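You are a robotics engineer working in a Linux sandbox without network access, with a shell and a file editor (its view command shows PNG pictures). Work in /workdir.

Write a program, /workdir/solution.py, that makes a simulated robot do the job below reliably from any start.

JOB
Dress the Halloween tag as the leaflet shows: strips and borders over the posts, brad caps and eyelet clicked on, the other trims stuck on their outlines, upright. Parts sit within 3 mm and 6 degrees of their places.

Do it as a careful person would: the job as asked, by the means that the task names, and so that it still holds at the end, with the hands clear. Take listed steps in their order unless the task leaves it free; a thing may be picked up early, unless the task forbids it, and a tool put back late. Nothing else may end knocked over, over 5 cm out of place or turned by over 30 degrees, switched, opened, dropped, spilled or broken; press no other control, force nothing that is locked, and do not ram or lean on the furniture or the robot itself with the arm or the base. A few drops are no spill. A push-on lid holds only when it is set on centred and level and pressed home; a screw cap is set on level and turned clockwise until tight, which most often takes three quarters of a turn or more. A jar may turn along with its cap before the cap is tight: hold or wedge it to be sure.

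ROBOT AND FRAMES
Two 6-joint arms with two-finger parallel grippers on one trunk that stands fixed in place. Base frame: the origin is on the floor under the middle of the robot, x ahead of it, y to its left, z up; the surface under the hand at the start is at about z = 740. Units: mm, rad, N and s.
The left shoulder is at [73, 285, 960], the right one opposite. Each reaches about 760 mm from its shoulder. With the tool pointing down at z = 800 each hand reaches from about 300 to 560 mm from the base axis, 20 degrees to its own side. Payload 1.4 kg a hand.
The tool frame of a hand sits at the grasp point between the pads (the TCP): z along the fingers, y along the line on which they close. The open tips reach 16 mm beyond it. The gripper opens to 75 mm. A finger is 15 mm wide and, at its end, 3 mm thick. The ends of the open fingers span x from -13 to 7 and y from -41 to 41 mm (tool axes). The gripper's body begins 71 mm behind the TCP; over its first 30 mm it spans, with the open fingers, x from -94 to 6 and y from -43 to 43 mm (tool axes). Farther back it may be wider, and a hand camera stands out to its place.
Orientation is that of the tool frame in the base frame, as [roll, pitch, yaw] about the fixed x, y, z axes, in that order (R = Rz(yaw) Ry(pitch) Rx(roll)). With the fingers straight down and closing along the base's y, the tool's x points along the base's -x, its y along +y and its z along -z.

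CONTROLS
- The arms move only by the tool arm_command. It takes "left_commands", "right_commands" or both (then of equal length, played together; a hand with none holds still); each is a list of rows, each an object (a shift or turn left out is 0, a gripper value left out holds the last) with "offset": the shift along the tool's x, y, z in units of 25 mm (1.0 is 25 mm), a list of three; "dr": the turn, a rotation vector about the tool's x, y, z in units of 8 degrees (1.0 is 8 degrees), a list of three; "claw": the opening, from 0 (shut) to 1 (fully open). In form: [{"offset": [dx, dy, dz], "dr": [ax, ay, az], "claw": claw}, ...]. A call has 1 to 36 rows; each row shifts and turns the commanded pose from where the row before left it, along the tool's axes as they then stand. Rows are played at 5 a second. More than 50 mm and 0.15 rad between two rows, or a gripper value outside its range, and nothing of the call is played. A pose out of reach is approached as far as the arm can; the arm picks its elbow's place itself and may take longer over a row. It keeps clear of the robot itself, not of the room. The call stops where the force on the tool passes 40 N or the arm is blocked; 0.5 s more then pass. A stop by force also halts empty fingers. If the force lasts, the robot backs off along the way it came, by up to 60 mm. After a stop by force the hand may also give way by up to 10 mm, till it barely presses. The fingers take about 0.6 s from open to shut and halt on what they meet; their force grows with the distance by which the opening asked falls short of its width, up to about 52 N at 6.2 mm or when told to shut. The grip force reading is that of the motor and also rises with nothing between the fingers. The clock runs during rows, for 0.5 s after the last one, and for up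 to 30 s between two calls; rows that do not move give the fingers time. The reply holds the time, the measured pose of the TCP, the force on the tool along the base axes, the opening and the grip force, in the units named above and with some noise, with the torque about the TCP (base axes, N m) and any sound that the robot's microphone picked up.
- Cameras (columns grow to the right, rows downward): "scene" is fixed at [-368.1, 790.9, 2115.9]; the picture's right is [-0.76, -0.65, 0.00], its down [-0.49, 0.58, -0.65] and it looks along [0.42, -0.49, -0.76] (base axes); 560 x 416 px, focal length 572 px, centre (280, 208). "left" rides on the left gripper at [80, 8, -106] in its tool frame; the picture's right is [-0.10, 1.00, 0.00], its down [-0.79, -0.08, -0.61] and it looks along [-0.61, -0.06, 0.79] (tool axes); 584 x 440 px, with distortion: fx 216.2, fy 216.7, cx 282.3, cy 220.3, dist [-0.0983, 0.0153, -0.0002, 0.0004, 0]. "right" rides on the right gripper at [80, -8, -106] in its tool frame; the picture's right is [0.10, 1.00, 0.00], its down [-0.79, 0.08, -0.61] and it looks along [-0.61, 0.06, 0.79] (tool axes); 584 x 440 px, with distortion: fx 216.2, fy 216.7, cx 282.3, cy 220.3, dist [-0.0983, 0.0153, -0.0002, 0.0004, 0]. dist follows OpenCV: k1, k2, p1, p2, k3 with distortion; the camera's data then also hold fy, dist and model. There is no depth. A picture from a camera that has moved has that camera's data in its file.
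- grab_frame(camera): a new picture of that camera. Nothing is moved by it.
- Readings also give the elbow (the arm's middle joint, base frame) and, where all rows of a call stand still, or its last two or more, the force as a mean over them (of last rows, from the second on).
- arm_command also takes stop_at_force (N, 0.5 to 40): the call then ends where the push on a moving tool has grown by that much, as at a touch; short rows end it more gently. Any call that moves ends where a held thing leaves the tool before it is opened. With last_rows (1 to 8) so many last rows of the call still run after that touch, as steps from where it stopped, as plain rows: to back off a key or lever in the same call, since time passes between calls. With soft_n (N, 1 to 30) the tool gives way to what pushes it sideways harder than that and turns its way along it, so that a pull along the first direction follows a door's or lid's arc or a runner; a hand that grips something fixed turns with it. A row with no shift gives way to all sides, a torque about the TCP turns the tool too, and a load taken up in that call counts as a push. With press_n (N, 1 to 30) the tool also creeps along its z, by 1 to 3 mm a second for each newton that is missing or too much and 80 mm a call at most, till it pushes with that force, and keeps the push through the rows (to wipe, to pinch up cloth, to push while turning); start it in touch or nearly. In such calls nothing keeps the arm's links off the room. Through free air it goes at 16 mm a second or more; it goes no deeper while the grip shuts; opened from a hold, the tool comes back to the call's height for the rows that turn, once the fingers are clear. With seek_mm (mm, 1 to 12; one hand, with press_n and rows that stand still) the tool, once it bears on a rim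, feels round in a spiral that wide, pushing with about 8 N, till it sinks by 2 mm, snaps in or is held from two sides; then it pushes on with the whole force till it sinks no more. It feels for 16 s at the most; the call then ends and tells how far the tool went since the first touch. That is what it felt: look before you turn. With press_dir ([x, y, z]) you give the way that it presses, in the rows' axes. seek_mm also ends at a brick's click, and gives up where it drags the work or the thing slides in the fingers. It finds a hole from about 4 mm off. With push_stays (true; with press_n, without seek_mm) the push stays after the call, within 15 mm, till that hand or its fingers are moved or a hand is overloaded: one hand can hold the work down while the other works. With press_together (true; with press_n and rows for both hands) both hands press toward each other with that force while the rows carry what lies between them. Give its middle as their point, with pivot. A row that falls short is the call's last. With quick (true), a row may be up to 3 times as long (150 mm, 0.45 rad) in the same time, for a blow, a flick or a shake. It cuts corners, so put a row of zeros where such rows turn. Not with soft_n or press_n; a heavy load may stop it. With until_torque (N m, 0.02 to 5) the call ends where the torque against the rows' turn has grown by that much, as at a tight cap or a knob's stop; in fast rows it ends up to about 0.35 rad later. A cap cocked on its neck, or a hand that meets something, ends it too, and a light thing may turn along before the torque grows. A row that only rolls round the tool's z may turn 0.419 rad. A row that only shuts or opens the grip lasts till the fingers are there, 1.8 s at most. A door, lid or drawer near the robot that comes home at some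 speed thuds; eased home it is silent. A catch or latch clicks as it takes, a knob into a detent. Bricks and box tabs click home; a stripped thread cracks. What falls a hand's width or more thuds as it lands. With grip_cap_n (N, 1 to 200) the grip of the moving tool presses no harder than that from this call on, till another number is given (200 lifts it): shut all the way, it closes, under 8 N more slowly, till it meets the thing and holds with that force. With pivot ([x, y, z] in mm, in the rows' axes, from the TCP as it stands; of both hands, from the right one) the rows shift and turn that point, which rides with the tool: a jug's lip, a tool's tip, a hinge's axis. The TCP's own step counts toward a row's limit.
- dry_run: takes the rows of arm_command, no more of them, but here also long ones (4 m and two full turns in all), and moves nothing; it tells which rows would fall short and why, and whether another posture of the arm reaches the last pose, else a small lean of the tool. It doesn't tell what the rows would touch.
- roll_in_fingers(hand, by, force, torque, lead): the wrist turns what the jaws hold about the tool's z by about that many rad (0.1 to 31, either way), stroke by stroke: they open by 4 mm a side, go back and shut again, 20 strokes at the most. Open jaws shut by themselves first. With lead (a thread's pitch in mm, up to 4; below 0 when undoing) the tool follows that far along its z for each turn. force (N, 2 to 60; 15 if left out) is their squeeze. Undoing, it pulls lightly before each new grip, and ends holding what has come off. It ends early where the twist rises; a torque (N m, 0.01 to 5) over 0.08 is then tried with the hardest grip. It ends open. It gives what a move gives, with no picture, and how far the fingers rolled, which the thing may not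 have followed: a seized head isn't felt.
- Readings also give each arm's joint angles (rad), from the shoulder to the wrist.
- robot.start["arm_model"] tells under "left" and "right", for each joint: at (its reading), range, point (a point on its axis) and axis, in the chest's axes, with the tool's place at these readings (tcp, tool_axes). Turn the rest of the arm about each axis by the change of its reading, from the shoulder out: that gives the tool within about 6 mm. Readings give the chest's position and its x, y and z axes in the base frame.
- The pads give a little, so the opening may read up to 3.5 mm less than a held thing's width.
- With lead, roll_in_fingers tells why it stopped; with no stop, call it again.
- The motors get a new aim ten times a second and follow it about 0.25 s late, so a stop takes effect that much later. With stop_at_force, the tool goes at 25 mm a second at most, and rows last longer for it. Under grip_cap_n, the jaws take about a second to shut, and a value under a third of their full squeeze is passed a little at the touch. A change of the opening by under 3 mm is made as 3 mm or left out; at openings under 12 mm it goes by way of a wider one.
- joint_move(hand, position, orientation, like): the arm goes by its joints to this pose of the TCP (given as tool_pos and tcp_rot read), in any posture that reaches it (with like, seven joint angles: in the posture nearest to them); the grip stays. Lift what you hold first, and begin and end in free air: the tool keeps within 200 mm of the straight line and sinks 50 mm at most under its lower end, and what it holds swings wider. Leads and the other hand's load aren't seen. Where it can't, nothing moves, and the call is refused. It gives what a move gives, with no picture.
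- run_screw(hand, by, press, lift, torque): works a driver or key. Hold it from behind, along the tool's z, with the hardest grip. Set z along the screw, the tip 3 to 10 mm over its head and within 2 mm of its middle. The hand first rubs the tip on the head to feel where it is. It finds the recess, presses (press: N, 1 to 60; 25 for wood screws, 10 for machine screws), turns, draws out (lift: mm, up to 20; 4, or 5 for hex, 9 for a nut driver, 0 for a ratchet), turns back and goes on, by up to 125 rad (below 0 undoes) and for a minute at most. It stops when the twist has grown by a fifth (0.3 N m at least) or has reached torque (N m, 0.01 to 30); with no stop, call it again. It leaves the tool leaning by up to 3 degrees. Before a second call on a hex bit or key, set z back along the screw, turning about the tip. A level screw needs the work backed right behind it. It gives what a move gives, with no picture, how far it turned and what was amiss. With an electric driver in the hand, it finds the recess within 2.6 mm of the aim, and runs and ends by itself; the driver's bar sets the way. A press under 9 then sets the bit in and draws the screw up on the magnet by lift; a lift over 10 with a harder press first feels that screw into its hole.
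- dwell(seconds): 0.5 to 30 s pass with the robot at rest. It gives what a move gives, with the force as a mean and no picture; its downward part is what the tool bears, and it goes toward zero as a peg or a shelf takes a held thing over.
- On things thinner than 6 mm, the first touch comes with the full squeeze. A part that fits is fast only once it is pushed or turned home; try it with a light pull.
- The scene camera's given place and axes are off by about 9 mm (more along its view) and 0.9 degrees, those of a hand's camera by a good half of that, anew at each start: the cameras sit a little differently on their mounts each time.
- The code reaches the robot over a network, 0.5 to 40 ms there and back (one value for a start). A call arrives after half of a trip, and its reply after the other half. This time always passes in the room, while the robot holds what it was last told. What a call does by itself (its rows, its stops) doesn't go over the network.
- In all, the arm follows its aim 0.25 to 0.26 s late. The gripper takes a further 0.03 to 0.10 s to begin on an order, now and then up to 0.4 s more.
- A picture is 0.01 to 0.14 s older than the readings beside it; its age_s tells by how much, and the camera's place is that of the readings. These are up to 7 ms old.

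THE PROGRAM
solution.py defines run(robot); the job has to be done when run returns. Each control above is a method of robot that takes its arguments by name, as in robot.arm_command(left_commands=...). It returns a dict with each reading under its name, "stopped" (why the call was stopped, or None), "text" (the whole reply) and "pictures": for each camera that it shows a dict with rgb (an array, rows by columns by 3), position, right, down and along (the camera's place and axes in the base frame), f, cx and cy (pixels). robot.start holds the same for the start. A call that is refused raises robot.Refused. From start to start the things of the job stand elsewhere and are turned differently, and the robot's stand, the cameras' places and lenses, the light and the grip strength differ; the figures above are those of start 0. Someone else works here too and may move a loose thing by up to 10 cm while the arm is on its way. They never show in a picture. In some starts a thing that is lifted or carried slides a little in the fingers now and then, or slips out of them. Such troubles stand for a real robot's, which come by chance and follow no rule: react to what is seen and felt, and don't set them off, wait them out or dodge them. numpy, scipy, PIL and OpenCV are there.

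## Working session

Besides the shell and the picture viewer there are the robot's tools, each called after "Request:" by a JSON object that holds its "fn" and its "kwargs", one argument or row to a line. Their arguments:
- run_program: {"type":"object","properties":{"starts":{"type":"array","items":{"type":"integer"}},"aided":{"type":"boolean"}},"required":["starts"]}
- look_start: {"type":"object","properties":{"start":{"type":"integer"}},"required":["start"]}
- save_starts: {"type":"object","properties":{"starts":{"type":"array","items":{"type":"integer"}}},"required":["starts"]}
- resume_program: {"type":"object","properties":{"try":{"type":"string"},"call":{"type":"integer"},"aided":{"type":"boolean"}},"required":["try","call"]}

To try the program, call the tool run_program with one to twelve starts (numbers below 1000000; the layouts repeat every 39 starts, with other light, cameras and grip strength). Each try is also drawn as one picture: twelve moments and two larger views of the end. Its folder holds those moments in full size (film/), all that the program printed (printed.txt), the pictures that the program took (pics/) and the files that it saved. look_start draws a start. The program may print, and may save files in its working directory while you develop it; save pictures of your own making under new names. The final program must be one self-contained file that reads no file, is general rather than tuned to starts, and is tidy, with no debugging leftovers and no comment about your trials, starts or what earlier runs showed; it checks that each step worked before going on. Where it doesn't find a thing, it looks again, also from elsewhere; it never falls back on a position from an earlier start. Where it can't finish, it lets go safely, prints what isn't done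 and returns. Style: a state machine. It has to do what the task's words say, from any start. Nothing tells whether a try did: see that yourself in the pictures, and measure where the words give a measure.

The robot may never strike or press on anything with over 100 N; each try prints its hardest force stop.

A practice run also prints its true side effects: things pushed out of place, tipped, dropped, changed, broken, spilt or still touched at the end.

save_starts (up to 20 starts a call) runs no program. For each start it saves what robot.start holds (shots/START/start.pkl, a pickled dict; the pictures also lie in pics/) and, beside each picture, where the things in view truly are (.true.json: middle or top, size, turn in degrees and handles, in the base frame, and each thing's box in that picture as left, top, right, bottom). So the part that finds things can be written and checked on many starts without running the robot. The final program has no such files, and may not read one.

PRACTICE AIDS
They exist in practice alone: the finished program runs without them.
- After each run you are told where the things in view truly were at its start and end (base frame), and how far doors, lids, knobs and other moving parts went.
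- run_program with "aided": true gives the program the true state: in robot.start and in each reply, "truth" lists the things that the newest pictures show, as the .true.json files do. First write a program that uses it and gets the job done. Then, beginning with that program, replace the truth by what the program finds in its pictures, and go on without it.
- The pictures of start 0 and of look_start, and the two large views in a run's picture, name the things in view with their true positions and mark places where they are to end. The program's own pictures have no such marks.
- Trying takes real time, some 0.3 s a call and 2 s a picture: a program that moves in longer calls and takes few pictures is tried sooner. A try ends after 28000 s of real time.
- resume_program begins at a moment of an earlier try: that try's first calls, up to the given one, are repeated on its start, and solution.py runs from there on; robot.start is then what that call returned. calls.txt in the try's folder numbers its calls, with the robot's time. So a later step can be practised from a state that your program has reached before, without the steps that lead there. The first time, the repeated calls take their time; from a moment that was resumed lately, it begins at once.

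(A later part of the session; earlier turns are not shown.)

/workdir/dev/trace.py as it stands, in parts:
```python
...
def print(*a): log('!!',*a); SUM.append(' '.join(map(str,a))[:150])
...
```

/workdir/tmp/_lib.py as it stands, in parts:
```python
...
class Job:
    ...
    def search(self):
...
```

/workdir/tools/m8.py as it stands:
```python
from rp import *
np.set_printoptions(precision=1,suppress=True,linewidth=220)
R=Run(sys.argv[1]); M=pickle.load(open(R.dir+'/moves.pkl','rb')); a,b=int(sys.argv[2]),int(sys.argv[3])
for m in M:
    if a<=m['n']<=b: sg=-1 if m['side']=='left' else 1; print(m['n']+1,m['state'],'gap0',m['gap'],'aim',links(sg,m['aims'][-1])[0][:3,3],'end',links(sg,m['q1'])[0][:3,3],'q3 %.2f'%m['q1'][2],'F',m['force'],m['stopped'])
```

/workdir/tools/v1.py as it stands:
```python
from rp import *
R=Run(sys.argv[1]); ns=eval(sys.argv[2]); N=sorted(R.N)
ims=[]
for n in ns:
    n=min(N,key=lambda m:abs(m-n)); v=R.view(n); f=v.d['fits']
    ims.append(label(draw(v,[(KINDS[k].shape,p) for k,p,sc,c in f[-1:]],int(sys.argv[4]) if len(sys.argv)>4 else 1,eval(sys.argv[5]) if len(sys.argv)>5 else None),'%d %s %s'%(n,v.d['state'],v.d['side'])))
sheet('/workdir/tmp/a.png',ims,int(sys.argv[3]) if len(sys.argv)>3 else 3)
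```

```bash
cd /workdir && grep -v "steer\|SLOW" runs/042_start486/trace.txt | awk '/APPROACH eyelet/{f=1} f' | head -90 | cut -c1-200
```

```text
[554 t690 r2191 c28] APPROACH eyelet right at [-121.1 -391.1    3.3] -12/0/0 gap 32 cost 12.6 to NONE [-103.5  -98.     4.3]
   look #557 r tag=None tool [-121.9 -392.3   32.9] -12/0/0
     confirm True eyelet [-114.3 -393.9   -3.7] lean 92 yaw 168 TRUE-est [-0.9  0.6  0.1] yaw -108 tilt 92
[557 t696 r2197 c28] GRIP 
   look #561 r tag=None tool [-121.2 -392.6    3.8] -12/0/0
     fit eyelet 0.62/0.69/35 moved [1.1 0.6 0. ] -> [-113.3 -393.3   -3.7] lean 92.1 yaw 167.0
   look #567 r tag=None tool [-117.9 -392.2   36. ] -12/0/0
     fit eyelet 0.42/0.39/19 moved [-0.3  0.1 -0.1] -> [-110.8 -393.7   29.1] lean 93.9 yaw 168.5
     fit eyelet 0.52/0.49/22 moved [-2.1  0.5 -1.5] -> [-112.6 -393.4   27.7] lean 87.8 yaw -12.9
     hold True [-5.4 -0.   8.3] anchors [-108.2 -394.3   27.5] gap 16.7 TRUE-est [ 0.3  0.1 -0.1] yaw -111 tilt 92
[567 t708 r2212 c28] CARRY 
   look #571 r tag=0.89/76 d[ 0.1 -0.1  0.2] tool [ -98.5 -103.3   34.7] 149/5/0
     fit eyelet 0.45/0.35/19 moved [ 0.1 -0.  -0.1] -> [-103.6 -100.3   26.7] lean 92.0 yaw -29.0
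     fit eyelet 0.42/0.34/18 moved [ 0.2 -0.1 -0.2] -> [-103.5 -100.3   26.6] lean 90.7 yaw -22.8
     hold True [-5.3 -0.   8.4] anchors [-107.5  -98.    26.9] gap 16.7 TRUE-est [-0.9  0.8  1.6] yaw 36 tilt 97
[571 t719 r2228 c28] LAY goal [-103.5  -98.     4.6] 150/5/0 open 29
[573 t722 r2232 c28] RELEASE 
   look #577 r tag=0.89/73 d[-0.2 -0.  -0.3] tool [ -99.7 -104.9   35.4] 150/5/0
[577 t726 r2239 c29] CHOOSE eye(-106,-100,91)
[577 t726 r2239 c29] APPROACH eyelet right at [ -94.3 -107.8   14.7] -30/-33/0 gap 32 cost 10.4 to CLICK [104.   0.   0.]
   look #581 r tag=0.93/106 d[-1.4  0.2 -0.2] tool [-102.2 -104.8   39. ] -30/-8/0
     confirm True eyelet [-106.  -100.1    4.3] lean 92 yaw -30 TRUE-est [ 0.4 -0.4  0.1] yaw 54 tilt 92
[581 t738 r2250 c29] GRIP 
   look #584 r tag=0.88/119 d[-0.6  0.1  0.1] tool [ -93.3 -108.9   36.8] -29/-33/0
     fit eyelet 0.79/0.86/45 moved [ 0.2 -0.4 -0. ] -> [-105.8 -100.6    4.2] lean 92.1 yaw 150.8
   look #591 r tag=0.88/120 d[-0.4 -0.1 -0.4] tool [ -92.3 -108.    14.8] -30/-33/0
     fit eyelet 0.58/0.64/37 moved [-0.1 -0.1 -0. ] -> [-105.9 -100.6    4.2] lean 91.9 yaw 149.6
   look #596 r tag=0.90/140 d[-0.5 -0.9 -1.4] tool [ -93.6 -109.7   37. ] -30/-33/-1
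     fit eyelet 0.65/0.69/30 moved [-0.3  0.2  0. ] -> [-106.8 -102.3   26.7] lean 90.9 yaw 179.1
     fit eyelet 0.60/0.63/29 moved [-0.3  0.2  0. ] -> [-106.7 -102.3   26.7] lean 90.6 yaw -169.5
     hold True [ 7.  -0.  16.9] anchors [-110.7 -100.1   26.8] gap 16.4 TRUE-est [0.2 0.7 0.5] yaw 55 tilt 91
[596 t755 r2271 c30] CARRY 
   look #599 r tag=0.72/52 d[3.1 0.3 2.7] tool [102.   -6.3  43. ] 45/48/0
     fit eyelet 0.33/0.34/16 moved [ 0.  -0.1 -0.3] -> [107.6  -0.9  26.2] lean 9.6 yaw 44.6
     fit eyelet 0.35/0.34/17 moved [-0.  -0.1 -0.6] -> [107.6  -0.9  25.8] lean 11.9 yaw 44.6
     hold False [ 7.  -0.  16.9] anchors [107.1  -1.3  22. ] gap 16.4 TRUE-est [ 0.1 -0.5 -0.3] yaw -150 tilt 11
[599 t763 r2282 c30] SEAT goal [104.6   0.6  -0.1] 45/48/0 open 25
   look #603 r tag=None tool [98.6 -6.5 23.4] 45/48/0
     fit eyelet 0.35/0.22/17 moved [ 0.1 -0.1 -0.3] -> [104.1  -1.2   6.6] lean 10.2 yaw 44.9
     fit eyelet 0.31/0.18/15 moved [ 0.2 -0.1 -0.7] -> [104.2  -1.2   6.2] lean 12.9 yaw 44.9
     hold False [ 7.  -0.  16.9] anchors [103.4  -1.7   2.5] gap 16.4 TRUE-est [ 0.6 -0.3 -0.7] yaw -150 tilt 11
   look #607 r tag=None tool [99.3 -4.3 21.2] 45/48/0
     fit eyelet 0.40/0.24/17 moved [ 0.  -0.1 -0.3] -> [104.9   1.2   4.4] lean 9.4 yaw 44.9
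     fit eyelet 0.41/0.21/17 moved [ 0.  -0.1 -0.7] -> [104.9   1.2   4. ] lean 12.5 yaw 45.0
     hold False [ 7.  -0.  16.9] anchors [104.4   0.8   0.3] gap 16.4 TRUE-est [ 0.8 -0.6  0.4] yaw -150 tilt 10
   look #609 r tag=None tool [97.8 -5.6 20.1] 45/48/0
     fit eyelet 0.36/0.16/13 moved [-0.  -0.1 -0.3] -> [103.2  -0.1   3.2] lean 10.0 yaw 45.0
     fit eyelet 0.39/0.16/14 moved [-0.  -0.1 -0.6] -> [103.2  -0.2   3. ] lean 11.9 yaw 45.0
     hold False [ 7.  -0.  16.9] anchors [102.7  -0.6  -0.9] gap 16.4 TRUE-est [ 0.4 -0.3 -0.4] yaw -150 tilt 11
   look #616 r tag=None tool [97.8 -5.3 23.3] 45/48/0
     fit eyelet 0.38/0.22/18 moved [-0.  -0.  -0.3] -> [103.3   0.3   6.5] lean 9.6 yaw 45.0
     fit eyelet 0.43/0.22/20 moved [ 0.  -0.  -0.3] -> [103.3   0.3   6.5] lean 9.7 yaw 45.0
     hold False [ 7.  -0.  16.9] anchors [102.8  -0.2   2.3] gap 16.4 TRUE-est [ 0.4  0.4 -0.6] yaw -150 tilt 11
   look #619 r tag=None tool [99.1 -5.6 20.6] 45/48/0
     fit eyelet 0.38/0.21/15 moved [ 0.1 -0.2 -0.4] -> [104.8  -0.3   3.7] lean 9.6 yaw 44.9
     fit eyelet 0.42/0.21/17 moved [ 0.2 -0.2 -0.8] -> [104.8  -0.2   3.3] lean 12.6 yaw 44.9
     hold False [ 7.  -0.  16.9] anchors [104.1  -0.6  -0.3] gap 16.4 TRUE-est [-1.   0.7  0.1] yaw -150 tilt 11
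   look #621 r tag=None tool [98.  -5.9 19.5] 45/48/0
     fit eyelet 0.34/0.16/12 moved [ 0.  -0.1 -0.4] -> [103.6  -0.5   2.6] lean 9.7 yaw 44.9
     fit eyelet 0.36/0.16/12 moved [ 0.1 -0.1 -0.7] -> [103.6  -0.5   2.2] lean 11.4 yaw 44.9
     hold False [ 7.  -0.  16.9] anchors [103.   -0.9  -1.5] gap 16.4 TRUE-est [ 1.2 -0.   0.2] yaw -150 tilt 11
   look #625 r tag=None tool [98.9 -4.3 23.4] 45/48/0
     fit eyelet 0.35/0.28/17 moved [ 0.  -0.1 -0.2] -> [104.6   1.1   6.7] lean 9.6 yaw 44.7
     fit eyelet 0.47/0.40/22 moved [ 0.3 -0.1 -0.2] -> [104.9   1.1   6.8] lean 8.3 yaw 44.7
     hold True [ 7.  -0.3 17.1] anchors [104.4   0.7   2.3] gap 16.4 TRUE-est [-0.1  0.8 -0.6] yaw -150 tilt 10
   look #628 r tag=None tool [98.8 -5.1 19.6] 45/47/-1
     fit eyelet 0.35/0.21/13 moved [-0.  -0.  -0.2] -> [104.5  -0.1   2.6] lean 9.9 yaw 44.8
     fit eyelet 0.41/0.21/16 moved [-0.1 -0.1 -0.6] -> [104.4  -0.1   2.1] lean 13.9 yaw 44.8
     hold False [ 7.  -0.3 17.1] anchors [104.   -0.6  -1.7] gap 16.4 TRUE-est [ 0.2 -0.3  0.4] yaw -150 tilt 12
   look #630 r tag=None tool [98.2 -4.7 19.2] 45/46/-1
     fit eyelet 0.31/0.15/11 moved [-0.  -0.  -0.2] -> [103.8   0.3   2.1] lean 10.1 yaw 44.8
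     fit eyelet 0.38/0.15/14 moved [-0.1 -0.1 -0.6] -> [103.7   0.2   1.8] lean 13.3 yaw 44.8
     hold False [ 7.  -0.3 17.1] anchors [103.3  -0.2  -2.1] gap 16.4 TRUE-est [ 0.8 -0.6  0.8] yaw -150 tilt 12
[630 t792 r2340 c31] CLICK 
   call 633 [] stopped in row 11 (right hand): the arm was blocked (hand on something outside); the commanded pose is now the measured one
!! Setback in click: stopped in row 11 (right hand): the arm was blocked (hand on something outside); the commanded pose is now the measured one
[633 t803 r2372 c31] RECOVER 
   look #636 r tag=0.76/45 d[0.6 0.9 0.8] tool [98.1 -6.5 42.9] 45/49/0
     fit eyelet 0.35/0.36/13 moved [0.2 0.4 2.8] -> [104.4  -0.6  29.2] lean 10.8 yaw 45.0
     fit eyelet 0.37/0.34/17 moved [0.4 0.3 2.9] -> [104.6  -0.7  29.3] lean 1.8 yaw 45.1
     hold False [ 7.  -0.3 17.1] anchors [103.7  -1.4  21.9] gap 16.4 TRUE-est [-1.2  1.   0.7] yaw -150 tilt 1
[636 t806 r2383 c31] CARRY 
   look #639 r tag=0.91/158 d[1.1 1.1 0.2] tool [ -19.5 -135.3   40.2] -29/-35/0
     fit eyelet 0.60/0.74/29 moved [ 2.4 -1.1 -0.1] -> [ -30.9 -129.2   30.2] lean 92.1 yaw 156.0
     fit eyelet 0.62/0.68/29 moved [ 2.6 -1.2 -0. ] -> [ -30.7 -129.3   30.3] lean 90.8 yaw 162.5
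     hold True [ 4.8 -0.1 15.6] anchors [ -34.8 -127.    30.4] gap 16.4 TRUE-est [-1.7 -0.3 -0.8] yaw 85 tilt 83
[639 t814 r2398 c32] CARRY 
   look #642 r tag=0.91/159 d[ 0.9 -0.4 -0.4] tool [ -23.4 -136.    37.1] -29/-36/0
     fit eyelet 0.60/0.64/28 moved [ 0.2 -0.1 -0. ] -> [ -34.6 -130.    27.1] lean 92.4 yaw 163.6
     fit eyelet 0.71/0.67/34 moved [ 0.2 -0.2 -0.1] -> [ -34.6 -130.1   27.1] lean 91.5 yaw 169.9
```

```bash
cd /workdir && grep -v "steer\|SLOW\|  fit" runs/042_start486/trace.txt | awk '/APPROACH eyelet/{f=1} f' | grep "^\[\|call\|!!" | cut -c1-200 | sed -n 12,80p; python tools/m8.py 042_start486 626 636 2>/dev/null || (cd tools; python m8.py 042_start486 626 636)
```

```text
   call 633 [] stopped in row 11 (right hand): the arm was blocked (hand on something outside); the commanded pose is now the measured one
!! Setback in click: stopped in row 11 (right hand): the arm was blocked (hand on something outside); the commanded pose is now the measured one
[633 t803 r2372 c31] RECOVER 
[636 t806 r2383 c31] CARRY 
[639 t814 r2398 c32] CARRY 
[642 t818 r2403 c32] LAY goal [ -33.5 -128.     6.5] -29/-35/0 open 29
[644 t822 r2410 c32] RELEASE 
[648 t826 r2417 c33] CHOOSE eye(-27,-130,92)
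[648 t826 r2417 c33] APPROACH eyelet right at [ -14.6 -137.7   14.7] -28/-33/0 gap 32 cost 10.1 to CLICK [104.   0.   0.]
[651 t831 r2424 c33] GRIP 
[666 t849 r2455 c33] CARRY 
[670 t858 r2469 c34] SEAT goal [104.    0.8  -0.1] 90/48/-1 open 25
!! Setback in seat: the eyelet does not go into its hole
[773 t954 r2767 c37] RECOVER 
[775 t955 r2771 c38] CARRY 
[779 t965 r2789 c38] LAY goal [ -33.5 -128.     5.3] -28/-34/0 open 29
[781 t969 r2796 c38] RELEASE 
[785 t973 r2804 c38] CHOOSE eye(-33,-128,92)
[785 t973 r2804 c38] APPROACH eyelet right at [ -20.9 -134.8   14.7] -28/-33/0 gap 32 cost 10.3 to CLICK [104.   0.   0.]
[788 t977 r2810 c38] GRIP 
[801 t993 r2835 c39] CARRY 
[804 t1000 r2847 c39] SEAT goal [105.1  -0.3  -0.1] -15/45/-1 open 29
!! Setback in seat: the eyelet does not go into its hole
[908 t1098 r3143 c42] RECOVER 
[910 t1099 r3148 c43] CARRY 
[913 t1106 r3162 c43] LAY goal [ -33.5 -128.     6.9] -29/-35/0 open 29
[915 t1110 r3169 c43] RELEASE 
[919 t1114 r3176 c44] CHOOSE eye(-32,-129,92)
[919 t1114 r3177 c44] APPROACH eyelet right at [ -19.3 -136.4   14.7] -28/-33/0 gap 32 cost 10.6 to CLICK [104.   0.   0.]
[922 t1118 r3184 c44] GRIP 
[937 t1136 r3211 c44] CARRY 
[940 t1143 r3225 c45] SEAT goal [104.9   0.2  -0.1] 15/46/0 open 29
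!! Setback in seat: the eyelet does not go into its hole
[1029 t1226 r3487 c48] RECOVER 
[1031 t1227 r3491 c48] CARRY 
[1034 t1235 r3504 c48] LAY goal [ -33.5 -128.     6.4] -32/-35/0 open 29
[1036 t1238 r3509 c48] RELEASE 
[1040 t1242 r3516 c49] CHOOSE eye(-33,-127,92)
[1040 t1242 r3516 c49] APPROACH eyelet right at [ -21.3 -135.2   14.7] -31/-33/0 gap 32 cost 12.2 to CLICK [104.   0.   0.]
[1043 t1247 r3523 c49] GRIP 
[1057 t1264 r3544 c49] CARRY 
[1060 t1272 r3557 c50] SEAT goal [104.5   0.9  -0.1] 60/43/0 open 25
[1124 t1332 r3684 c52] CLICK 
   call 1127 [] stopped in row 11 (right hand): the arm was blocked (hand on something outside); the commanded pose is now the measured one
!! Setback in click: stopped in row 11 (right hand): the arm was blocked (hand on something outside); the commanded pose is now the measured one
[1127 t1342 r3718 c52] RECOVER 
[1130 t1345 r3731 c52] CARRY 
[1133 t1354 r3752 c52] LAY goal [ -33.5 -128.     6. ] -30/-35/0 open 29
[1135 t1357 r3760 c53] RELEASE 
[1139 t1361 r3768 c53] CHOOSE eye(-30,-130,92)
[1139 t1361 r3768 c53] APPROACH eyelet right at [ -17.5 -137.6   14.7] -30/-33/0 gap 32 cost 12.7 to CLICK [104.   0.   0.]
[1142 t1366 r3775 c53] GRIP 
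627 seat gap0 16.4 aim [477.9  93.2 780.3] end [478.1  92.6 788.3] q3 1.63 F [-4.6, -2.5, 3.0] None
629 seat gap0 16.4 aim [469.1  83.9 772.9] end [477.7  93.1 787.9] q3 1.62 F [-0.6, 0.0, 5.3] None
631 click gap0 16.4 aim [477.2  92.6 788.3] end [477.   90.1 785.1] q3 1.64 F [-1.7, -0.8, -0.1] None
632 click gap0 16.4 aim [477.   90.1 785.1] end [477.2  89.5 784.8] q3 1.66 F [2.6, 1.9, 0.5] None
633 click gap0 16.4 aim [477.2  89.5 784.8] end [474.1  91.1 782.6] q3 1.69 F [-6.5, -5.9, 8.8] stopped in row 11 (right hand): the arm was blocked (hand on something outside); the commanded pose is now the measured one
634 recover gap0 16.4 aim [476.3  92.6 818.9] end [470.   85.8 788.8] q3 1.65 F [-0.2, 0.3, -0.8] None
```

```bash
cd /workdir && for s in 469 473 478 489 495 499; do echo == $s;  grep -v "steer\|SLOW\|  fit" runs/042_start$s/trace.txt | awk '/APPROACH eyelet/{f=1} f' | grep "APPROACH\|SEAT\|CLICK \|call\|!!\|RELEASE\|INSPECT" | cut -c1-170 | head -24; done
```

```text
== 469
[730 t874 r3697 c35] APPROACH eyelet left at [-158.6  -20.7   12.1] -43/8/0 gap 32 cost 12.7 to NONE [-153.5  -68.     4.3]
[754 t910 r3747 c36] RELEASE 
[758 t914 r3756 c37] APPROACH eyelet right at [-139.4  -72.4   14.7] -31/-33/0 gap 32 cost 10.7 to CLICK [104.   0.   0.]
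== 473
[823 t999 r3405 c35] APPROACH eyelet right at [-109.  -168.5   12.1] 67/8/0 gap 32 cost 12.9 to NONE [ -66.5 -148.     4.3]
[843 t1026 r3449 c36] RELEASE 
[847 t1030 r3459 c36] APPROACH eyelet left at [ -81.4 -156.6   14.7] -150/-33/0 gap 32 cost 10.9 to CLICK [104.   0.   0.]
!! Setback in carry: the eyelet sits badly in the fingers
[876 t1073 r3526 c38] RELEASE 
[880 t1077 r3534 c38] APPROACH eyelet left at [-117.2 -105.1   13.2] -151/-33/0 gap 32 cost 10.2 to CLICK [104.   0.   0.]
[902 t1108 r3580 c39] SEAT goal [104.9  -0.5  -0.1] -30/46/1 open 29
[922 t1127 r3638 c40] CLICK 
   call 923 ['heard: snap'] None
[923 t1131 r3652 c40] RELEASE 
[926 t1135 r3660 c40] INSPECT 
!! The tag is dressed.
== 478
[742 t946 r2598 c43] APPROACH eyelet right at [ -28.9 -152.2   12.2] 2/8/0 gap 32 cost 12.2 to NONE [-103.5  -98.     4.3]
[761 t973 r2650 c44] RELEASE 
[765 t977 r2657 c44] APPROACH eyelet right at [ -89.9 -104.7   14.7] -31/-33/0 gap 32 cost 10.1 to CLICK [104.   0.   0.]
[784 t1005 r2711 c45] SEAT goal [104.6   0.6  -0.1] 45/49/0 open 25
[801 t1022 r2771 c46] CLICK 
   call 802 ['heard: snap'] None
[802 t1025 r2788 c46] RELEASE 
[805 t1030 r2797 c46] INSPECT 
!! The tag is dressed.
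== 489
[719 t876 r1733 c34] APPROACH eyelet right at [ 131.8 -284.3   12.6] 10/16/0 gap 32 cost 13.2 to NONE [  70.  -136.     4.3]
[743 t911 r1808 c35] RELEASE 
[747 t915 r1817 c35] APPROACH eyelet right at [  69.  -139.2   12.7] -87/16/0 gap 32 cost 12.7 to NONE [  70.  -136.     4.3]
[750 t919 r1824 c36] APPROACH eyelet right at [  70.7 -152.6   14.7] -87/-33/0 gap 32 cost 10.6 to CLICK [104.   0.   0.]
[770 t948 r1881 c37] SEAT goal [104.9   0.5  -0.1] 30/45/1 open 25
!! Setback in seat: the eyelet does not go into its hole
[875 t1055 r2185 c40] RELEASE 
[879 t1059 r2190 c41] APPROACH eyelet right at [  17.5 -112.7   14.7] -92/-33/0 gap 32 cost 10.3 to CLICK [104.   0.   0.]
!! Setback in carry: the eyelet sits badly in the fingers
[901 t1088 r2233 c42] RELEASE 
[905 t1092 r2241 c42] APPROACH eyelet right at [ -93.6 -105.8   14.7] -29/-33/0 gap 32 cost 10.1 to CLICK [104.   0.   0.]
[924 t1121 r2279 c43] SEAT goal [104.    0.8  -0.1] 90/48/0 open 25
[934 t1131 r2298 c43] CLICK 
   call 936 ['heard: snap'] None
[936 t1138 r2315 c44] RELEASE 
[939 t1142 r2322 c44] INSPECT 
!! The tag is dressed.
== 495
[579 t720 r2420 c29] APPROACH eyelet right at [ 165.8 -254.     7.7] 90/8/-15 gap 24 cost 17.1 to NONE [ 20.  -96.    4.3]
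!! Setback in approach: the right hand has no way there
[580 t722 r2421 c29] APPROACH eyelet right at [ 166.  -252.3    6.9] -90/0/15 gap 24 cost 17.2 to NONE [  52.  -203.5    4.3]
[600 t761 r2476 c30] RELEASE 
[604 t765 r2489 c30] APPROACH eyelet right at [  40.  -192.7   14.7] 118/-33/0 gap 32 cost 10.5 to CLICK [104.   0.   0.]
[623 t792 r2537 c31] SEAT goal [104.8   0.5  -0.1] 30/47/-1 open 25
[633 t802 r2563 c32] CLICK 
   call 634 ['heard: snap'] None
[634 t806 r2578 c32] RELEASE 
[637 t810 r2589 c32] INSPECT 
!! The tag is dressed.
== 499
[734 t949 r3530 c47] APPROACH eyelet right at [-219.8 -140.2    4.3] -17/0/0 gap 32 cost 12.5 to NONE [-153.5  -68.     4.3]
[753 t977 r3569 c48] RELEASE 
[757 t981 r3576 c48] APPROACH eyelet right at [-141.4  -75.7   14.8] -30/-33/0 gap 32 cost 10.1 to CLICK [104.   0.   0.]
[778 t1009 r3611 c49] SEAT goal [104.6   0.6  -0.1] 45/48/0 open 25
[846 t1070 r3788 c51] CLICK 
   call 847 ['heard: snap'] None
[847 t1074 r3805 c51] RELEASE 
```

```bash
cd /workdir && cat > tools/e1.py <<'EOF'
import glob,re,sys
for f in sorted(glob.glob('/workdir/runs/0[34]*/trace.txt')):
    L=open(f).read().splitlines(); kind=None; out=[]
    for i,l in enumerate(L):
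        if 'APPROACH' in l: kind=l.split('APPROACH ')[1].split()[0]
        if kind==sys.argv[1] and '] SEAT' in l:
            n0=int(l[1:].split()[0]); j=next((j for j in range(i+1,len(L)) if L[j].startswith('[')),None)
            if j is None: continue
            hops=(sum('look' in x for x in L[i:j])+2)//3; txt='%s h%d'%(l.split(']')[-1].split()[0],hops)
            if 'CLICK' in L[j]:
                k=next((k for k in range(j+1,len(L)) if L[k].startswith('[')),j); a,b=int(L[j][1:].split()[0]),int(L[k][1:].split()[0])
                txt+=' p%d %s'%(b-a,'ok' if 'RELEASE' in L[k] else 'NOCLICK')
            else: txt+=' NOSEAT'
            out.append(txt)
    if out: print(f[14:-10],' | '.join(out))
EOF
python tools/e1.py eyelet; python tools/e1.py brad | tail -24
```

```text
040_start390 30/46/1 h1 p1 ok
042_start473 -30/46/1 h2 p1 ok
042_start478 45/49/0 h2 p1 ok
042_start486 45/48/0 h3 p3 NOCLICK | 90/48/-1 h9 NOSEAT | -15/45/-1 h9 NOSEAT | 15/46/0 h9 NOSEAT | 60/43/0 h5 p3 NOCLICK
042_start489 30/45/1 h9 NOSEAT | 90/48/0 h1 p2 ok
042_start495 30/47/-1 h1 p1 ok
042_start499 45/48/0 h6 p1 ok
037_start30 -15/23/0 h1 p1 ok | 30/28/0 h1 p1 ok | 150/-17/0 h3 p1 ok | 45/8/0 h1 p1 ok
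037_start37 -30/29/0 h1 p1 ok | 30/28/0 h1 p1 ok | -30/0/0 h1 p1 ok | 30/45/0 h4 p1 ok
037_start5 -15/16/0 h1 p1 ok | -30/22/0 h1 p1 ok | -30/0/0 h1 p1 ok | 120/0/0 h1 p1 ok
037_start8 -15/22/0 h2 p1 ok | 30/26/0 h1 p1 ok | 150/0/0 h1 p1 ok | 45/0/0 h2 p1 ok
037_start9 -30/39/0 h1 p1 ok | 30/35/0 h1 p1 ok | -105/0/0 h1 p1 ok | 30/0/0 h1 p1 ok
041_start432 -15/28/0 h1 p1 ok | 30/49/0 h1 p3 NOCLICK | -30/34/0 h1 p1 ok | -15/-8/0 h3 p1 ok | 45/22/0 h1 p1 ok
041_start433 -30/39/0 h1 p1 ok
041_start438 -30/40/0 h2 p1 ok | 30/34/0 h1 p1 ok | -105/0/0 h2 p1 ok | 30/0/0 h1 p1 ok
041_start441 -15/28/0 h1 p1 ok | -30/41/0 h1 p1 ok | -60/0/0 h1 p1 ok
041_start445 30/39/0 h1 p1 ok | 15/29/0 h1 p1 ok
041_start449 -15/22/0 h1 p1 ok | -15/28/0 h1 p1 ok | -15/8/0 h1 p1 ok | 45/23/0 h1 p1 ok
041_start454 -30/37/0 h1 p1 ok | 30/28/0 h1 p1 ok
042_start468 -30/21/0 h1 p1 ok | 90/0/0 h1 p1 ok | 60/0/0 h1 p1 ok | 45/0/0 h1 p1 ok
042_start469 -30/29/0 h1 p1 ok | 30/23/0 h1 p1 ok | 90/0/0 h1 p1 ok | 30/0/0 h1 p1 ok
042_start470 -15/17/0 h1 p1 ok | -30/28/0 h2 p1 ok | 45/28/0 h1 p1 ok | 45/0/0 h1 p1 ok
042_start473 -15/17/0 h1 p1 ok | -30/23/0 h1 p1 ok | -30/0/0 h1 p1 ok | 120/0/0 h1 p1 ok
042_start475 30/34/0 h1 p1 ok | 30/22/0 h1 p1 ok | 105/0/0 h1 p1 ok | 60/28/0 h1 p1 ok
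042_start478 150/-8/0 h1 p1 ok | 120/0/0 h3 p1 ok | 45/0/0 h9 p3 NOCLICK | 0/0/0 h1 p1 ok | 0/0/0 h2 p1 ok
042_start481 -15/22/0 h1 p1 ok | -30/29/0 h1 p1 ok | 45/22/0 h4 p1 ok | -15/0/0 h1 p1 ok
042_start483 15/0/0 h1 p1 ok | -45/16/0 h1 p1 ok | 0/0/0 h1 p1 ok | 45/0/0 h1 p1 ok
042_start486 -15/1/0 h1 p1 ok | -135/0/0 h2 p1 ok | -30/1/0 h1 p1 ok | 60/0/0 h1 p1 ok
042_start489 30/23/0 h1 p1 ok | 30/16/0 h1 p3 NOCLICK | -15/8/0 h1 p1 ok | 45/0/0 h1 p1 ok | 45/0/0 h1 p1 ok
042_start495 75/-8/0 h1 p1 ok | 30/16/0 h1 p1 ok | 75/8/0 h1 p1 ok | 15/0/0 h1 p1 ok
042_start499 -30/23/0 h1 p1 ok | 30/30/0 h1 p1 ok | 45/15/0 h1 p1 ok | 45/0/0 h1 p1 ok
```

```bash
cd /workdir && for s in 478 489; do grep -v "steer\|SLOW" runs/042_start$s/trace.txt | grep -B9 -A5 "does not click" | cut -c1-170; done; grep -v "steer\|SLOW" runs/042_start499/trace.txt | grep "APPROACH brad\|!!\|confirm.*cap" | cut -c1-170
```

```text
   look #349 r tag=0.88/406 d[0.1 0.3 0.3] tool [-103.3   45.4   26.4] 45/0/0
     fit brad cap 0.38/0.48/5 moved [-0.   0.2  0.1] -> [-102.3   46.9    9.6] lean 0.2 yaw 45.1
     fit brad cap 0.62/0.67/8 moved [-0.2  0.2  0.4] -> [-102.5   46.8   10. ] lean 0.5 yaw 45.1
     hold False [-1.3  0.  17.2] anchors [-102.3   46.7    9.5] gap 14.6 TRUE-est [-1.7 -1.7  1.5] yaw -61 tilt 180
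   look #351 r tag=0.89/408 d[-0.2  0.4  0.1] tool [-103.4   44.9   26.2] 45/0/0
     fit brad cap 0.54/0.62/7 moved [0.1 0.2 0.1] -> [-102.5   46.4    9.2] lean 0.2 yaw 45.1
     fit brad cap 0.54/0.62/7 moved [0.3 0.3 0.2] -> [-102.3   46.5    9.3] lean 0.2 yaw 45.1
     hold False [-1.3  0.  17.2] anchors [-102.6   46.3    9.1] gap 14.6 TRUE-est [-2.4 -1.3  0.9] yaw -61 tilt 180
[351 t433 r875 c24] CLICK 
!! Setback in click: the brad cap does not click
[354 t440 r903 c24] RECOVER 
   look #356 r tag=0.90/428 d[-0.6  0.3 -0.2] tool [-108.1   40.7   34.7] 45/-1/0
     fit brad cap 0.54/0.62/7 moved [ 0.9 -0.   0.3] -> [-106.4   41.4   17.8] lean 1.0 yaw 45.1
     fit brad cap 0.54/0.63/7 moved [0.9 0.5 0.2] -> [-106.4   41.9   17.7] lean 0.4 yaw 45.2
     hold False [-1.3  0.  17.2] anchors [-107.3   41.4   17.5] gap 14.6 TRUE-est [-1.8 -0.5  1.5] yaw -61 tilt 180
     fit brad cap 0.88/0.77/15 moved [ 0.2 -0.1 -0.1] -> [ 75.7 -50.2  14.8] lean 2.3 yaw 30.0
     hold True [ 4.8 -0.1 18. ] anchors [ 75.7 -50.2  14.8] gap 15.1 TRUE-est [-2.5 -0.6  2.2] yaw -152 tilt 0
   look #355 r tag=0.84/344 d[ 0.  -0.   0.2] tool [ 75.4 -50.5  27.2] 30/14/0
     fit brad cap 1.00/1.00/16 moved [-0.  0. -0.] -> [ 75.2 -50.7   8.9] lean 0.1 yaw 30.1
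     hold True [ 4.8 -0.  18. ] anchors [ 75.2 -50.7   8.9] gap 15.1 TRUE-est [-2.2 -1.3  2.1] yaw -152 tilt 2
   look #357 r tag=0.83/338 d[-0.3  0.2 -0.1] tool [ 75.7 -50.9  27.5] 30/14/0
     fit brad cap 1.00/1.00/16 moved [-0. -0. -0.] -> [ 75.2 -50.8   8.8] lean 0.1 yaw 30.1
     hold True [ 4.8 -0.  18. ] anchors [ 75.2 -50.8   8.8] gap 15.1 TRUE-est [-2.2 -1.2  2.2] yaw -152 tilt 2
[357 t419 r784 c20] CLICK 
!! Setback in click: the brad cap does not click
[360 t427 r815 c20] RECOVER 
   look #362 r tag=0.85/355 d[-0.5  0.  -0.8] tool [ 69.7 -53.6  32.5] 30/13/0
     fit brad cap 0.80/0.77/12 moved [2.3 0.6 2.6] -> [ 71.4 -53.5  16.5] lean 2.5 yaw 28.4
     fit brad cap 0.71/0.59/10 moved [2.  1.2 2.7] -> [ 71.1 -52.9  16.6] lean 2.2 yaw 30.0
     hold False [ 4.8 -0.  18. ] anchors [ 69.1 -54.1  13.9] gap 14.8 TRUE-est [-2.2 -1.   6.1] yaw -163 tilt 31
[199 t249 r479 c16] APPROACH brad cap left at [-155.7   26.8   13.9] -45/22/0 gap 30 cost 3.8 to CLICK [76. 50.  6.]
     confirm True brad cap [-155.    25.9   -5. ] lean 0 yaw -152 TRUE-est [-0.   0.1  0. ] yaw -134 tilt 0
[225 t284 r536 c17] APPROACH brad cap right at [  48.9 -356.5    5.9] 45/28/0 gap 30 cost 5.0 to CLICK [ 76. -50.   6.]
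     confirm False brad cap [  50.3 -355.1  -12.9] lean 0 yaw 30 TRUE-est [-0.3  0.1 -0.1] yaw -21 tilt 180
!! The brad cap is not where it was.
[239 t306 r568 c19] APPROACH brad cap right at [  42.2 -355.6    3.9] 15/48/0 gap 30 cost 21.3 to NONE [ -80.  -144.5    2.8]
     confirm True brad cap [  48.4 -356.1   -1. ] lean 180 yaw 4 TRUE-est [1.6 1.1 0. ] yaw -21 tilt 180
[266 t346 r628 c21] APPROACH brad cap right at [ -74.7 -138.1   15. ] 90/-26/0 gap 30 cost 12.8 to NONE [ -80. -140.   -5.]
     confirm True brad cap [ -74.9 -142.9   -5. ] lean 0 yaw 140 TRUE-est [-0.1  0.9  2. ] yaw -180 tilt 90
[270 t357 r641 c21] APPROACH brad cap right at [ -76.6 -143.9   13.8] 30/28/0 gap 30 cost 4.4 to CLICK [ 76. -50.   6.]
     confirm True brad cap [ -75.7 -148.9    2.7] lean 90 yaw 87 TRUE-est [0.4 0.9 0.3] yaw -180 tilt 90
[273 t364 r648 c22] APPROACH brad cap right at [ -75.2 -138.4   15. ] 87/-26/0 gap 30 cost 12.3 to NONE [ -80. -140.   -5.]
     confirm True brad cap [ -74.7 -142.8   -5. ] lean 0 yaw 37 TRUE-est [-0.3  0.8  2. ] yaw -180 tilt 90
[276 t370 r656 c23] APPROACH brad cap right at [ -76.4 -143.7   13.8] 30/28/0 gap 30 cost 4.4 to CLICK [ 76. -50.   6.]
     confirm True brad cap [ -75.5 -148.7    2.8] lean 90 yaw 88 TRUE-est [0.3 0.7 0.2] yaw -180 tilt 90
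[279 t376 r665 c24] APPROACH brad cap right at [ -75.1 -138.3   15. ] 88/-26/0 gap 30 cost 12.2 to NONE [ -80. -140.   -5.]
     confirm True brad cap [ -74.5 -148.1    2.8] lean 90 yaw 96 TRUE-est [0.1 0.1 0.2] yaw -180 tilt 90
[304 t414 r720 c26] APPROACH brad cap right at [ -85.3 -142.6   13.8] 30/28/0 gap 30 cost 4.2 to CLICK [ 76. -50.   6.]
     confirm True brad cap [ -83.6 -141.2   -5. ] lean 0 yaw 39 TRUE-est [0.6 0.2 0. ] yaw 106 tilt 0
[337 t457 r793 c27] APPROACH brad cap right at [-104.9 -328.7   12.3] 0/0/0 gap 30 cost 2.9 to CLICK [-100.   50.    6.]
     confirm True brad cap [-104.9 -327.1   -5. ] lean 0 yaw 93 TRUE-est [-0.1  0.1 -0. ] yaw 86 tilt 0
!! Setback in grip: stopped in row 5 (right hand): the held thing left the tool; the commanded pose is now the measured one
[354 t477 r820 c28] APPROACH brad cap right at [-105.8 -327.    12.3] -45/0/0 gap 30 cost 3.0 to CLICK [-100.   50.    6.]
     confirm True brad cap [-100.8 -330.3  -13. ] lean 0 yaw -127 TRUE-est [-5.2  3.3  8. ] yaw 78 tilt 0
[357 t481 r828 c31] APPROACH brad cap right at [  78.1 -439.9    5.7] -15/16/0 gap 30 cost 3.1 to CLICK [-100.   50.    6.]
     confirm True brad cap [  79.6 -439.4  -13. ] lean 0 yaw 111 TRUE-est [-0.6  0.4  0. ] yaw 45 tilt 0
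!! No brad cap is in reach; looking again.
     confirm True brad cap [-106.9 -328.7   -5. ] lean 0 yaw 124 TRUE-est [ 0.9  1.7 -0. ] yaw 78 tilt 0
[393 t533 r914 c33] APPROACH brad cap right at [-107.2 -329.2   12.3] 60/0/0 gap 30 cost 2.4 to CLICK [-100.  -50.    6.]
     confirm True brad cap [-105.8 -327.1   -5. ] lean 0 yaw 143 TRUE-est [-0.1  0.1 -0. ] yaw 78 tilt 0
```

```bash
cd /workdir/tools && python v1.py 042_start486 "[596,599,630,636,670,674]" 2 1 && echo ok
```

```text
ok
```

View /workdir/tmp/a.png

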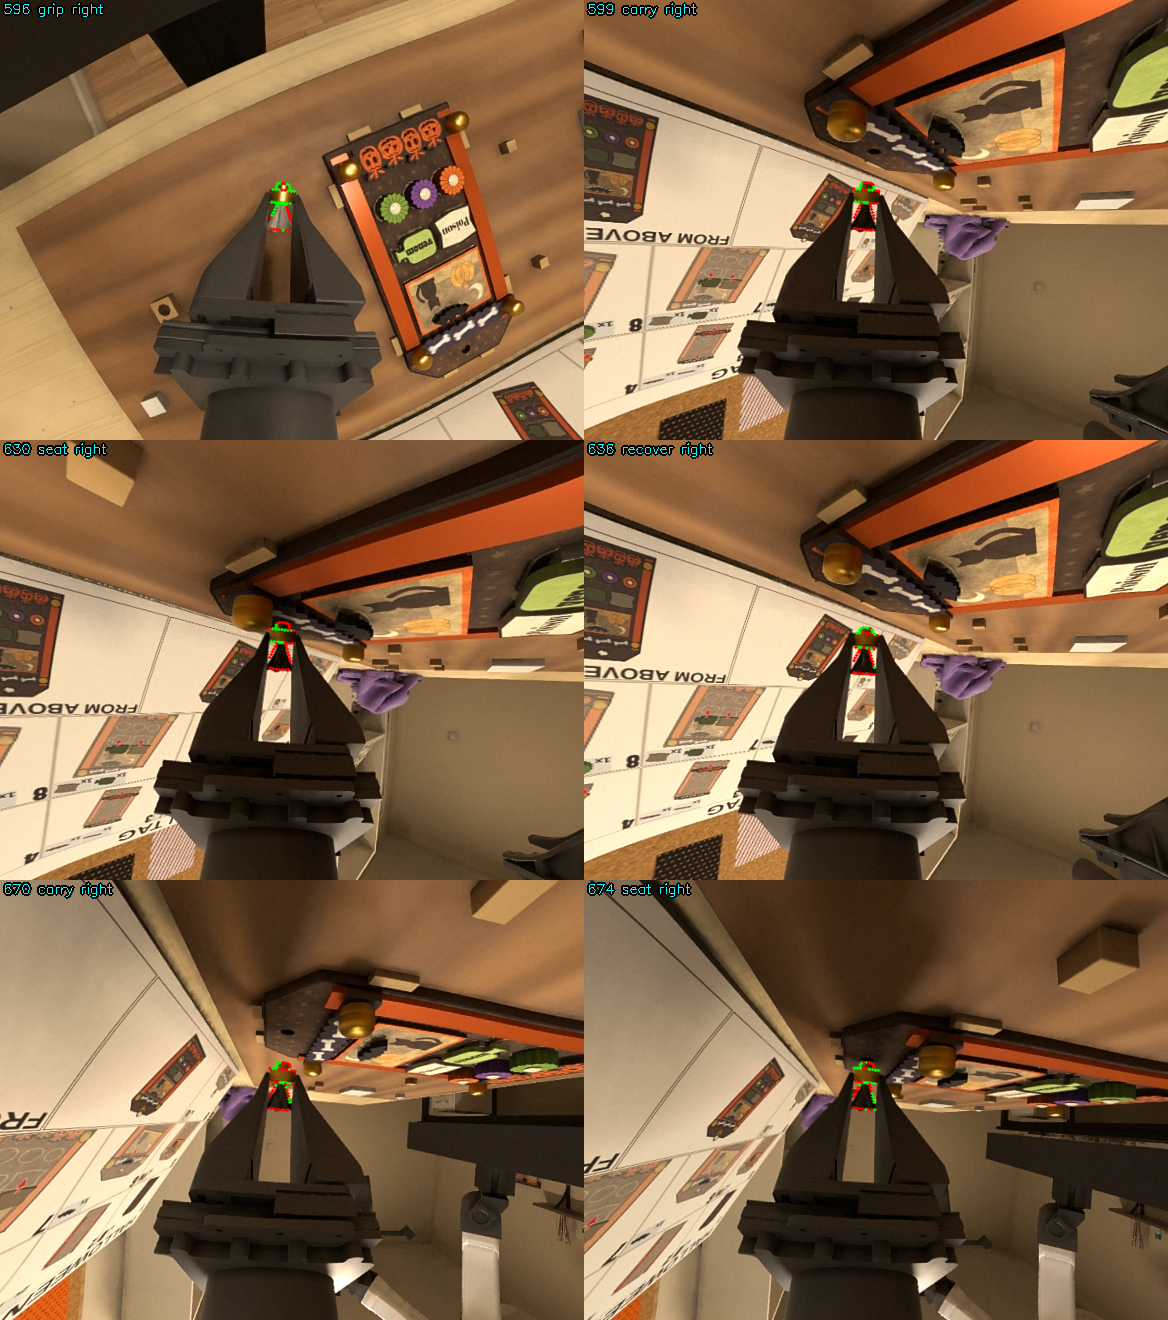

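```bash
cd /workdir && cat > tools/e2.py <<'EOF'
import glob,re,sys,numpy as np
np.set_printoptions(precision=1,suppress=True)
num=lambda s:np.array(s.split(),float)
for f in sys.argv[1:]:
    L=open('/workdir/runs/%s/trace.txt'%f).read().splitlines(); kind=st=None; k=0
    for l in L:
        if 'APPROACH' in l: kind=l.split('APPROACH ')[1].split()[0]
        if l.startswith('['):
            st=l.split('] ')[1].split()[0]; k=0
            if kind=='eyelet' and st in('SEAT','CLICK','RECOVER'): print(f,l[:70])
        if kind=='eyelet' and st=='SEAT' and ' hold ' in l and 'TRUE' in l:
            a=num(re.search(r'anchors \[(.*?)\]',l).group(1)); d=num(re.search(r'TRUE-est \[(.*?)\]',l).group(1))
            if k%3==2 or k%3==1: print('     ','pressed' if k%3==2 else 'down   ','est',a-(104,0,0),'true',a+d-(104,0,0),l.split()[-1],end='\n' if k%3==2 else '')
            k+=1
EOF
python tools/e2.py 042_start473 042_start478 042_start489 042_start495 042_start499 | cut -c1-170
```

```text
042_start473 [869 t1064 r3509 c37] RECOVER 
042_start473 [902 t1108 r3580 c39] SEAT goal [104.9  -0.5  -0.1] -30/46/1 open 29
      down    est [-1.1  0.8 -1.7] true [-0.3  1.  -2. ] 14      pressed est [-1.7  0.5 -1.9] true [-0.3  0.9 -2.1] 14
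      down    est [-1.1  0.1 -1.9] true [-0.3  0.9 -2.1] 13      pressed est [-1.9 -0.1 -2.2] true [-0.3  0.9 -2. ] 13
042_start473 [922 t1127 r3638 c40] CLICK 
042_start478 [784 t1005 r2711 c45] SEAT goal [104.6   0.6  -0.1] 45/49/0 open 25
      down    est [-0.2 -1.  -1.7] true [ 0.1  0.1 -2.3] 10      pressed est [ 0.3 -1.9 -1.6] true [ 0.1  0.1 -1.3] 10
      down    est [-0.3 -0.4 -1.8] true [ 0.1  0.1 -2.3] 10      pressed est [-0.5 -0.4 -2.2] true [ 0.1  0.1 -2.2] 10
042_start478 [801 t1022 r2771 c46] CLICK 
042_start489 [770 t948 r1881 c37] SEAT goal [104.9   0.5  -0.1] 30/45/1 open 25
      down    est [-1.2 -0.8 -1.2] true [-0.3 -1.  -1. ] 14      pressed est [-1.2 -1.7 -1.2] true [-1.4 -1.  -1. ] 13
      down    est [-1.1 -0.4 -1.4] true [-1.3 -1.  -2. ] 11      pressed est [-1.6 -0.8 -1.7] true [-1.4 -1.  -2. ] 10
      down    est [2.3 1.4 0.9] true [2.8 1.1 1. ] 8      pressed est [2.3 0.4 0.7] true [2.8 1.1 1. ] 8
      down    est [-1.3 -0.9 -1. ] true [-1.2 -0.9 -1.1] 8      pressed est [-2.2 -0.5 -1.4] true [-1.3 -0.9 -1. ] 8
      down    est [-0.3  1.4  0.4] true [-0.2  1.1 -0.1] 8      pressed est [-2.1  0.3 -1. ] true [-1.3  0.  -1. ] 8
      down    est [-0.2 -0.9 -0.5] true [ 0.8  0.1 -0.2] 8      pressed est [-1.4 -1.8 -1.6] true [-0.2  0.1 -1.2] 8
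      down    est [-2.1 -1.4 -1.3] true [-1.1  0.1 -1. ] 11      pressed est [-2.5 -1.3 -1.3] true [-1.2  0.1 -1.1] 11
      down    est [4.  2.3 0.8] true [5.  3.2 0.9] 12      pressed est [3.3 2.8 0.5] true [5.  3.2 0.9] 12
      down    est [-4.5 -2.1 -0.9] true [-3.2 -0.9  0. ] 13      pressed est [-4.9 -1.4 -0.9] true [-3.3 -1.   0. ] 13
042_start489 [867 t1040 r2164 c40] RECOVER 
042_start489 [894 t1078 r2214 c41] RECOVER 
042_start489 [924 t1121 r2279 c43] SEAT goal [104.    0.8  -0.1] 90/48/0 open 25
      down    est [ 1.   0.7 -1.1] true [ 1.1 -0.7 -0.3] 4      pressed est [ 0.  -0.3 -3.2] true [ 0.1 -1.9 -3.3] 5
042_start489 [934 t1131 r2298 c43] CLICK 
042_start495 [579 t720 r2420 c29] RECOVER 
042_start495 [623 t792 r2537 c31] SEAT goal [104.8   0.5  -0.1] 30/47/-1 open 25
      down    est [-0.6 -0.5 -2. ] true [-0.8 -0.6 -1.2] 12      pressed est [-1.1 -0.5 -2. ] true [-0.8 -0.6 -1.1] 12
042_start495 [633 t802 r2563 c32] CLICK 
042_start499 [778 t1009 r3611 c49] SEAT goal [104.6   0.6  -0.1] 45/48/0 open 25
      down    est [-0.5  0.1  0.1] true [-0.9  0.1 -0.3] 11      pressed est [-0.8 -1.4 -0.9] true [-0.9 -0.9 -1.2] 11
      down    est [-0.3 -0.4 -0. ] true [-0.8  0.1 -0.2] 11      pressed est [-1.2 -0.3 -1.3] true [ 0.2 -0.9 -1.3] 11
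      down    est [ 0.2  0.7 -0.2] true [ 0.2  0.1 -0.2] 11      pressed est [-0.5 -0.3 -1.7] true [ 0.1  0.1 -2.2] 11
      down    est [-0.3 -0.3 -0.5] true [-0.8  0.2 -1.3] 11      pressed est [ 0.  -1.7 -1.4] true [-0.8  0.2 -1.2] 11
      down    est [-1.1  1.  -0.8] true [-0.8  0.1 -1.2] 11      pressed est [-0.5 -0.6 -1.7] true [ 0.1  0.1 -1.3] 11
      down    est [-0.5 -0.7 -1.8] true [ 0.1  0.1 -1.3] 11      pressed est [-1.5  0.4 -2.6] true [ 0.2  0.2 -1.3] 11
042_start499 [846 t1070 r3788 c51] CLICK 
```

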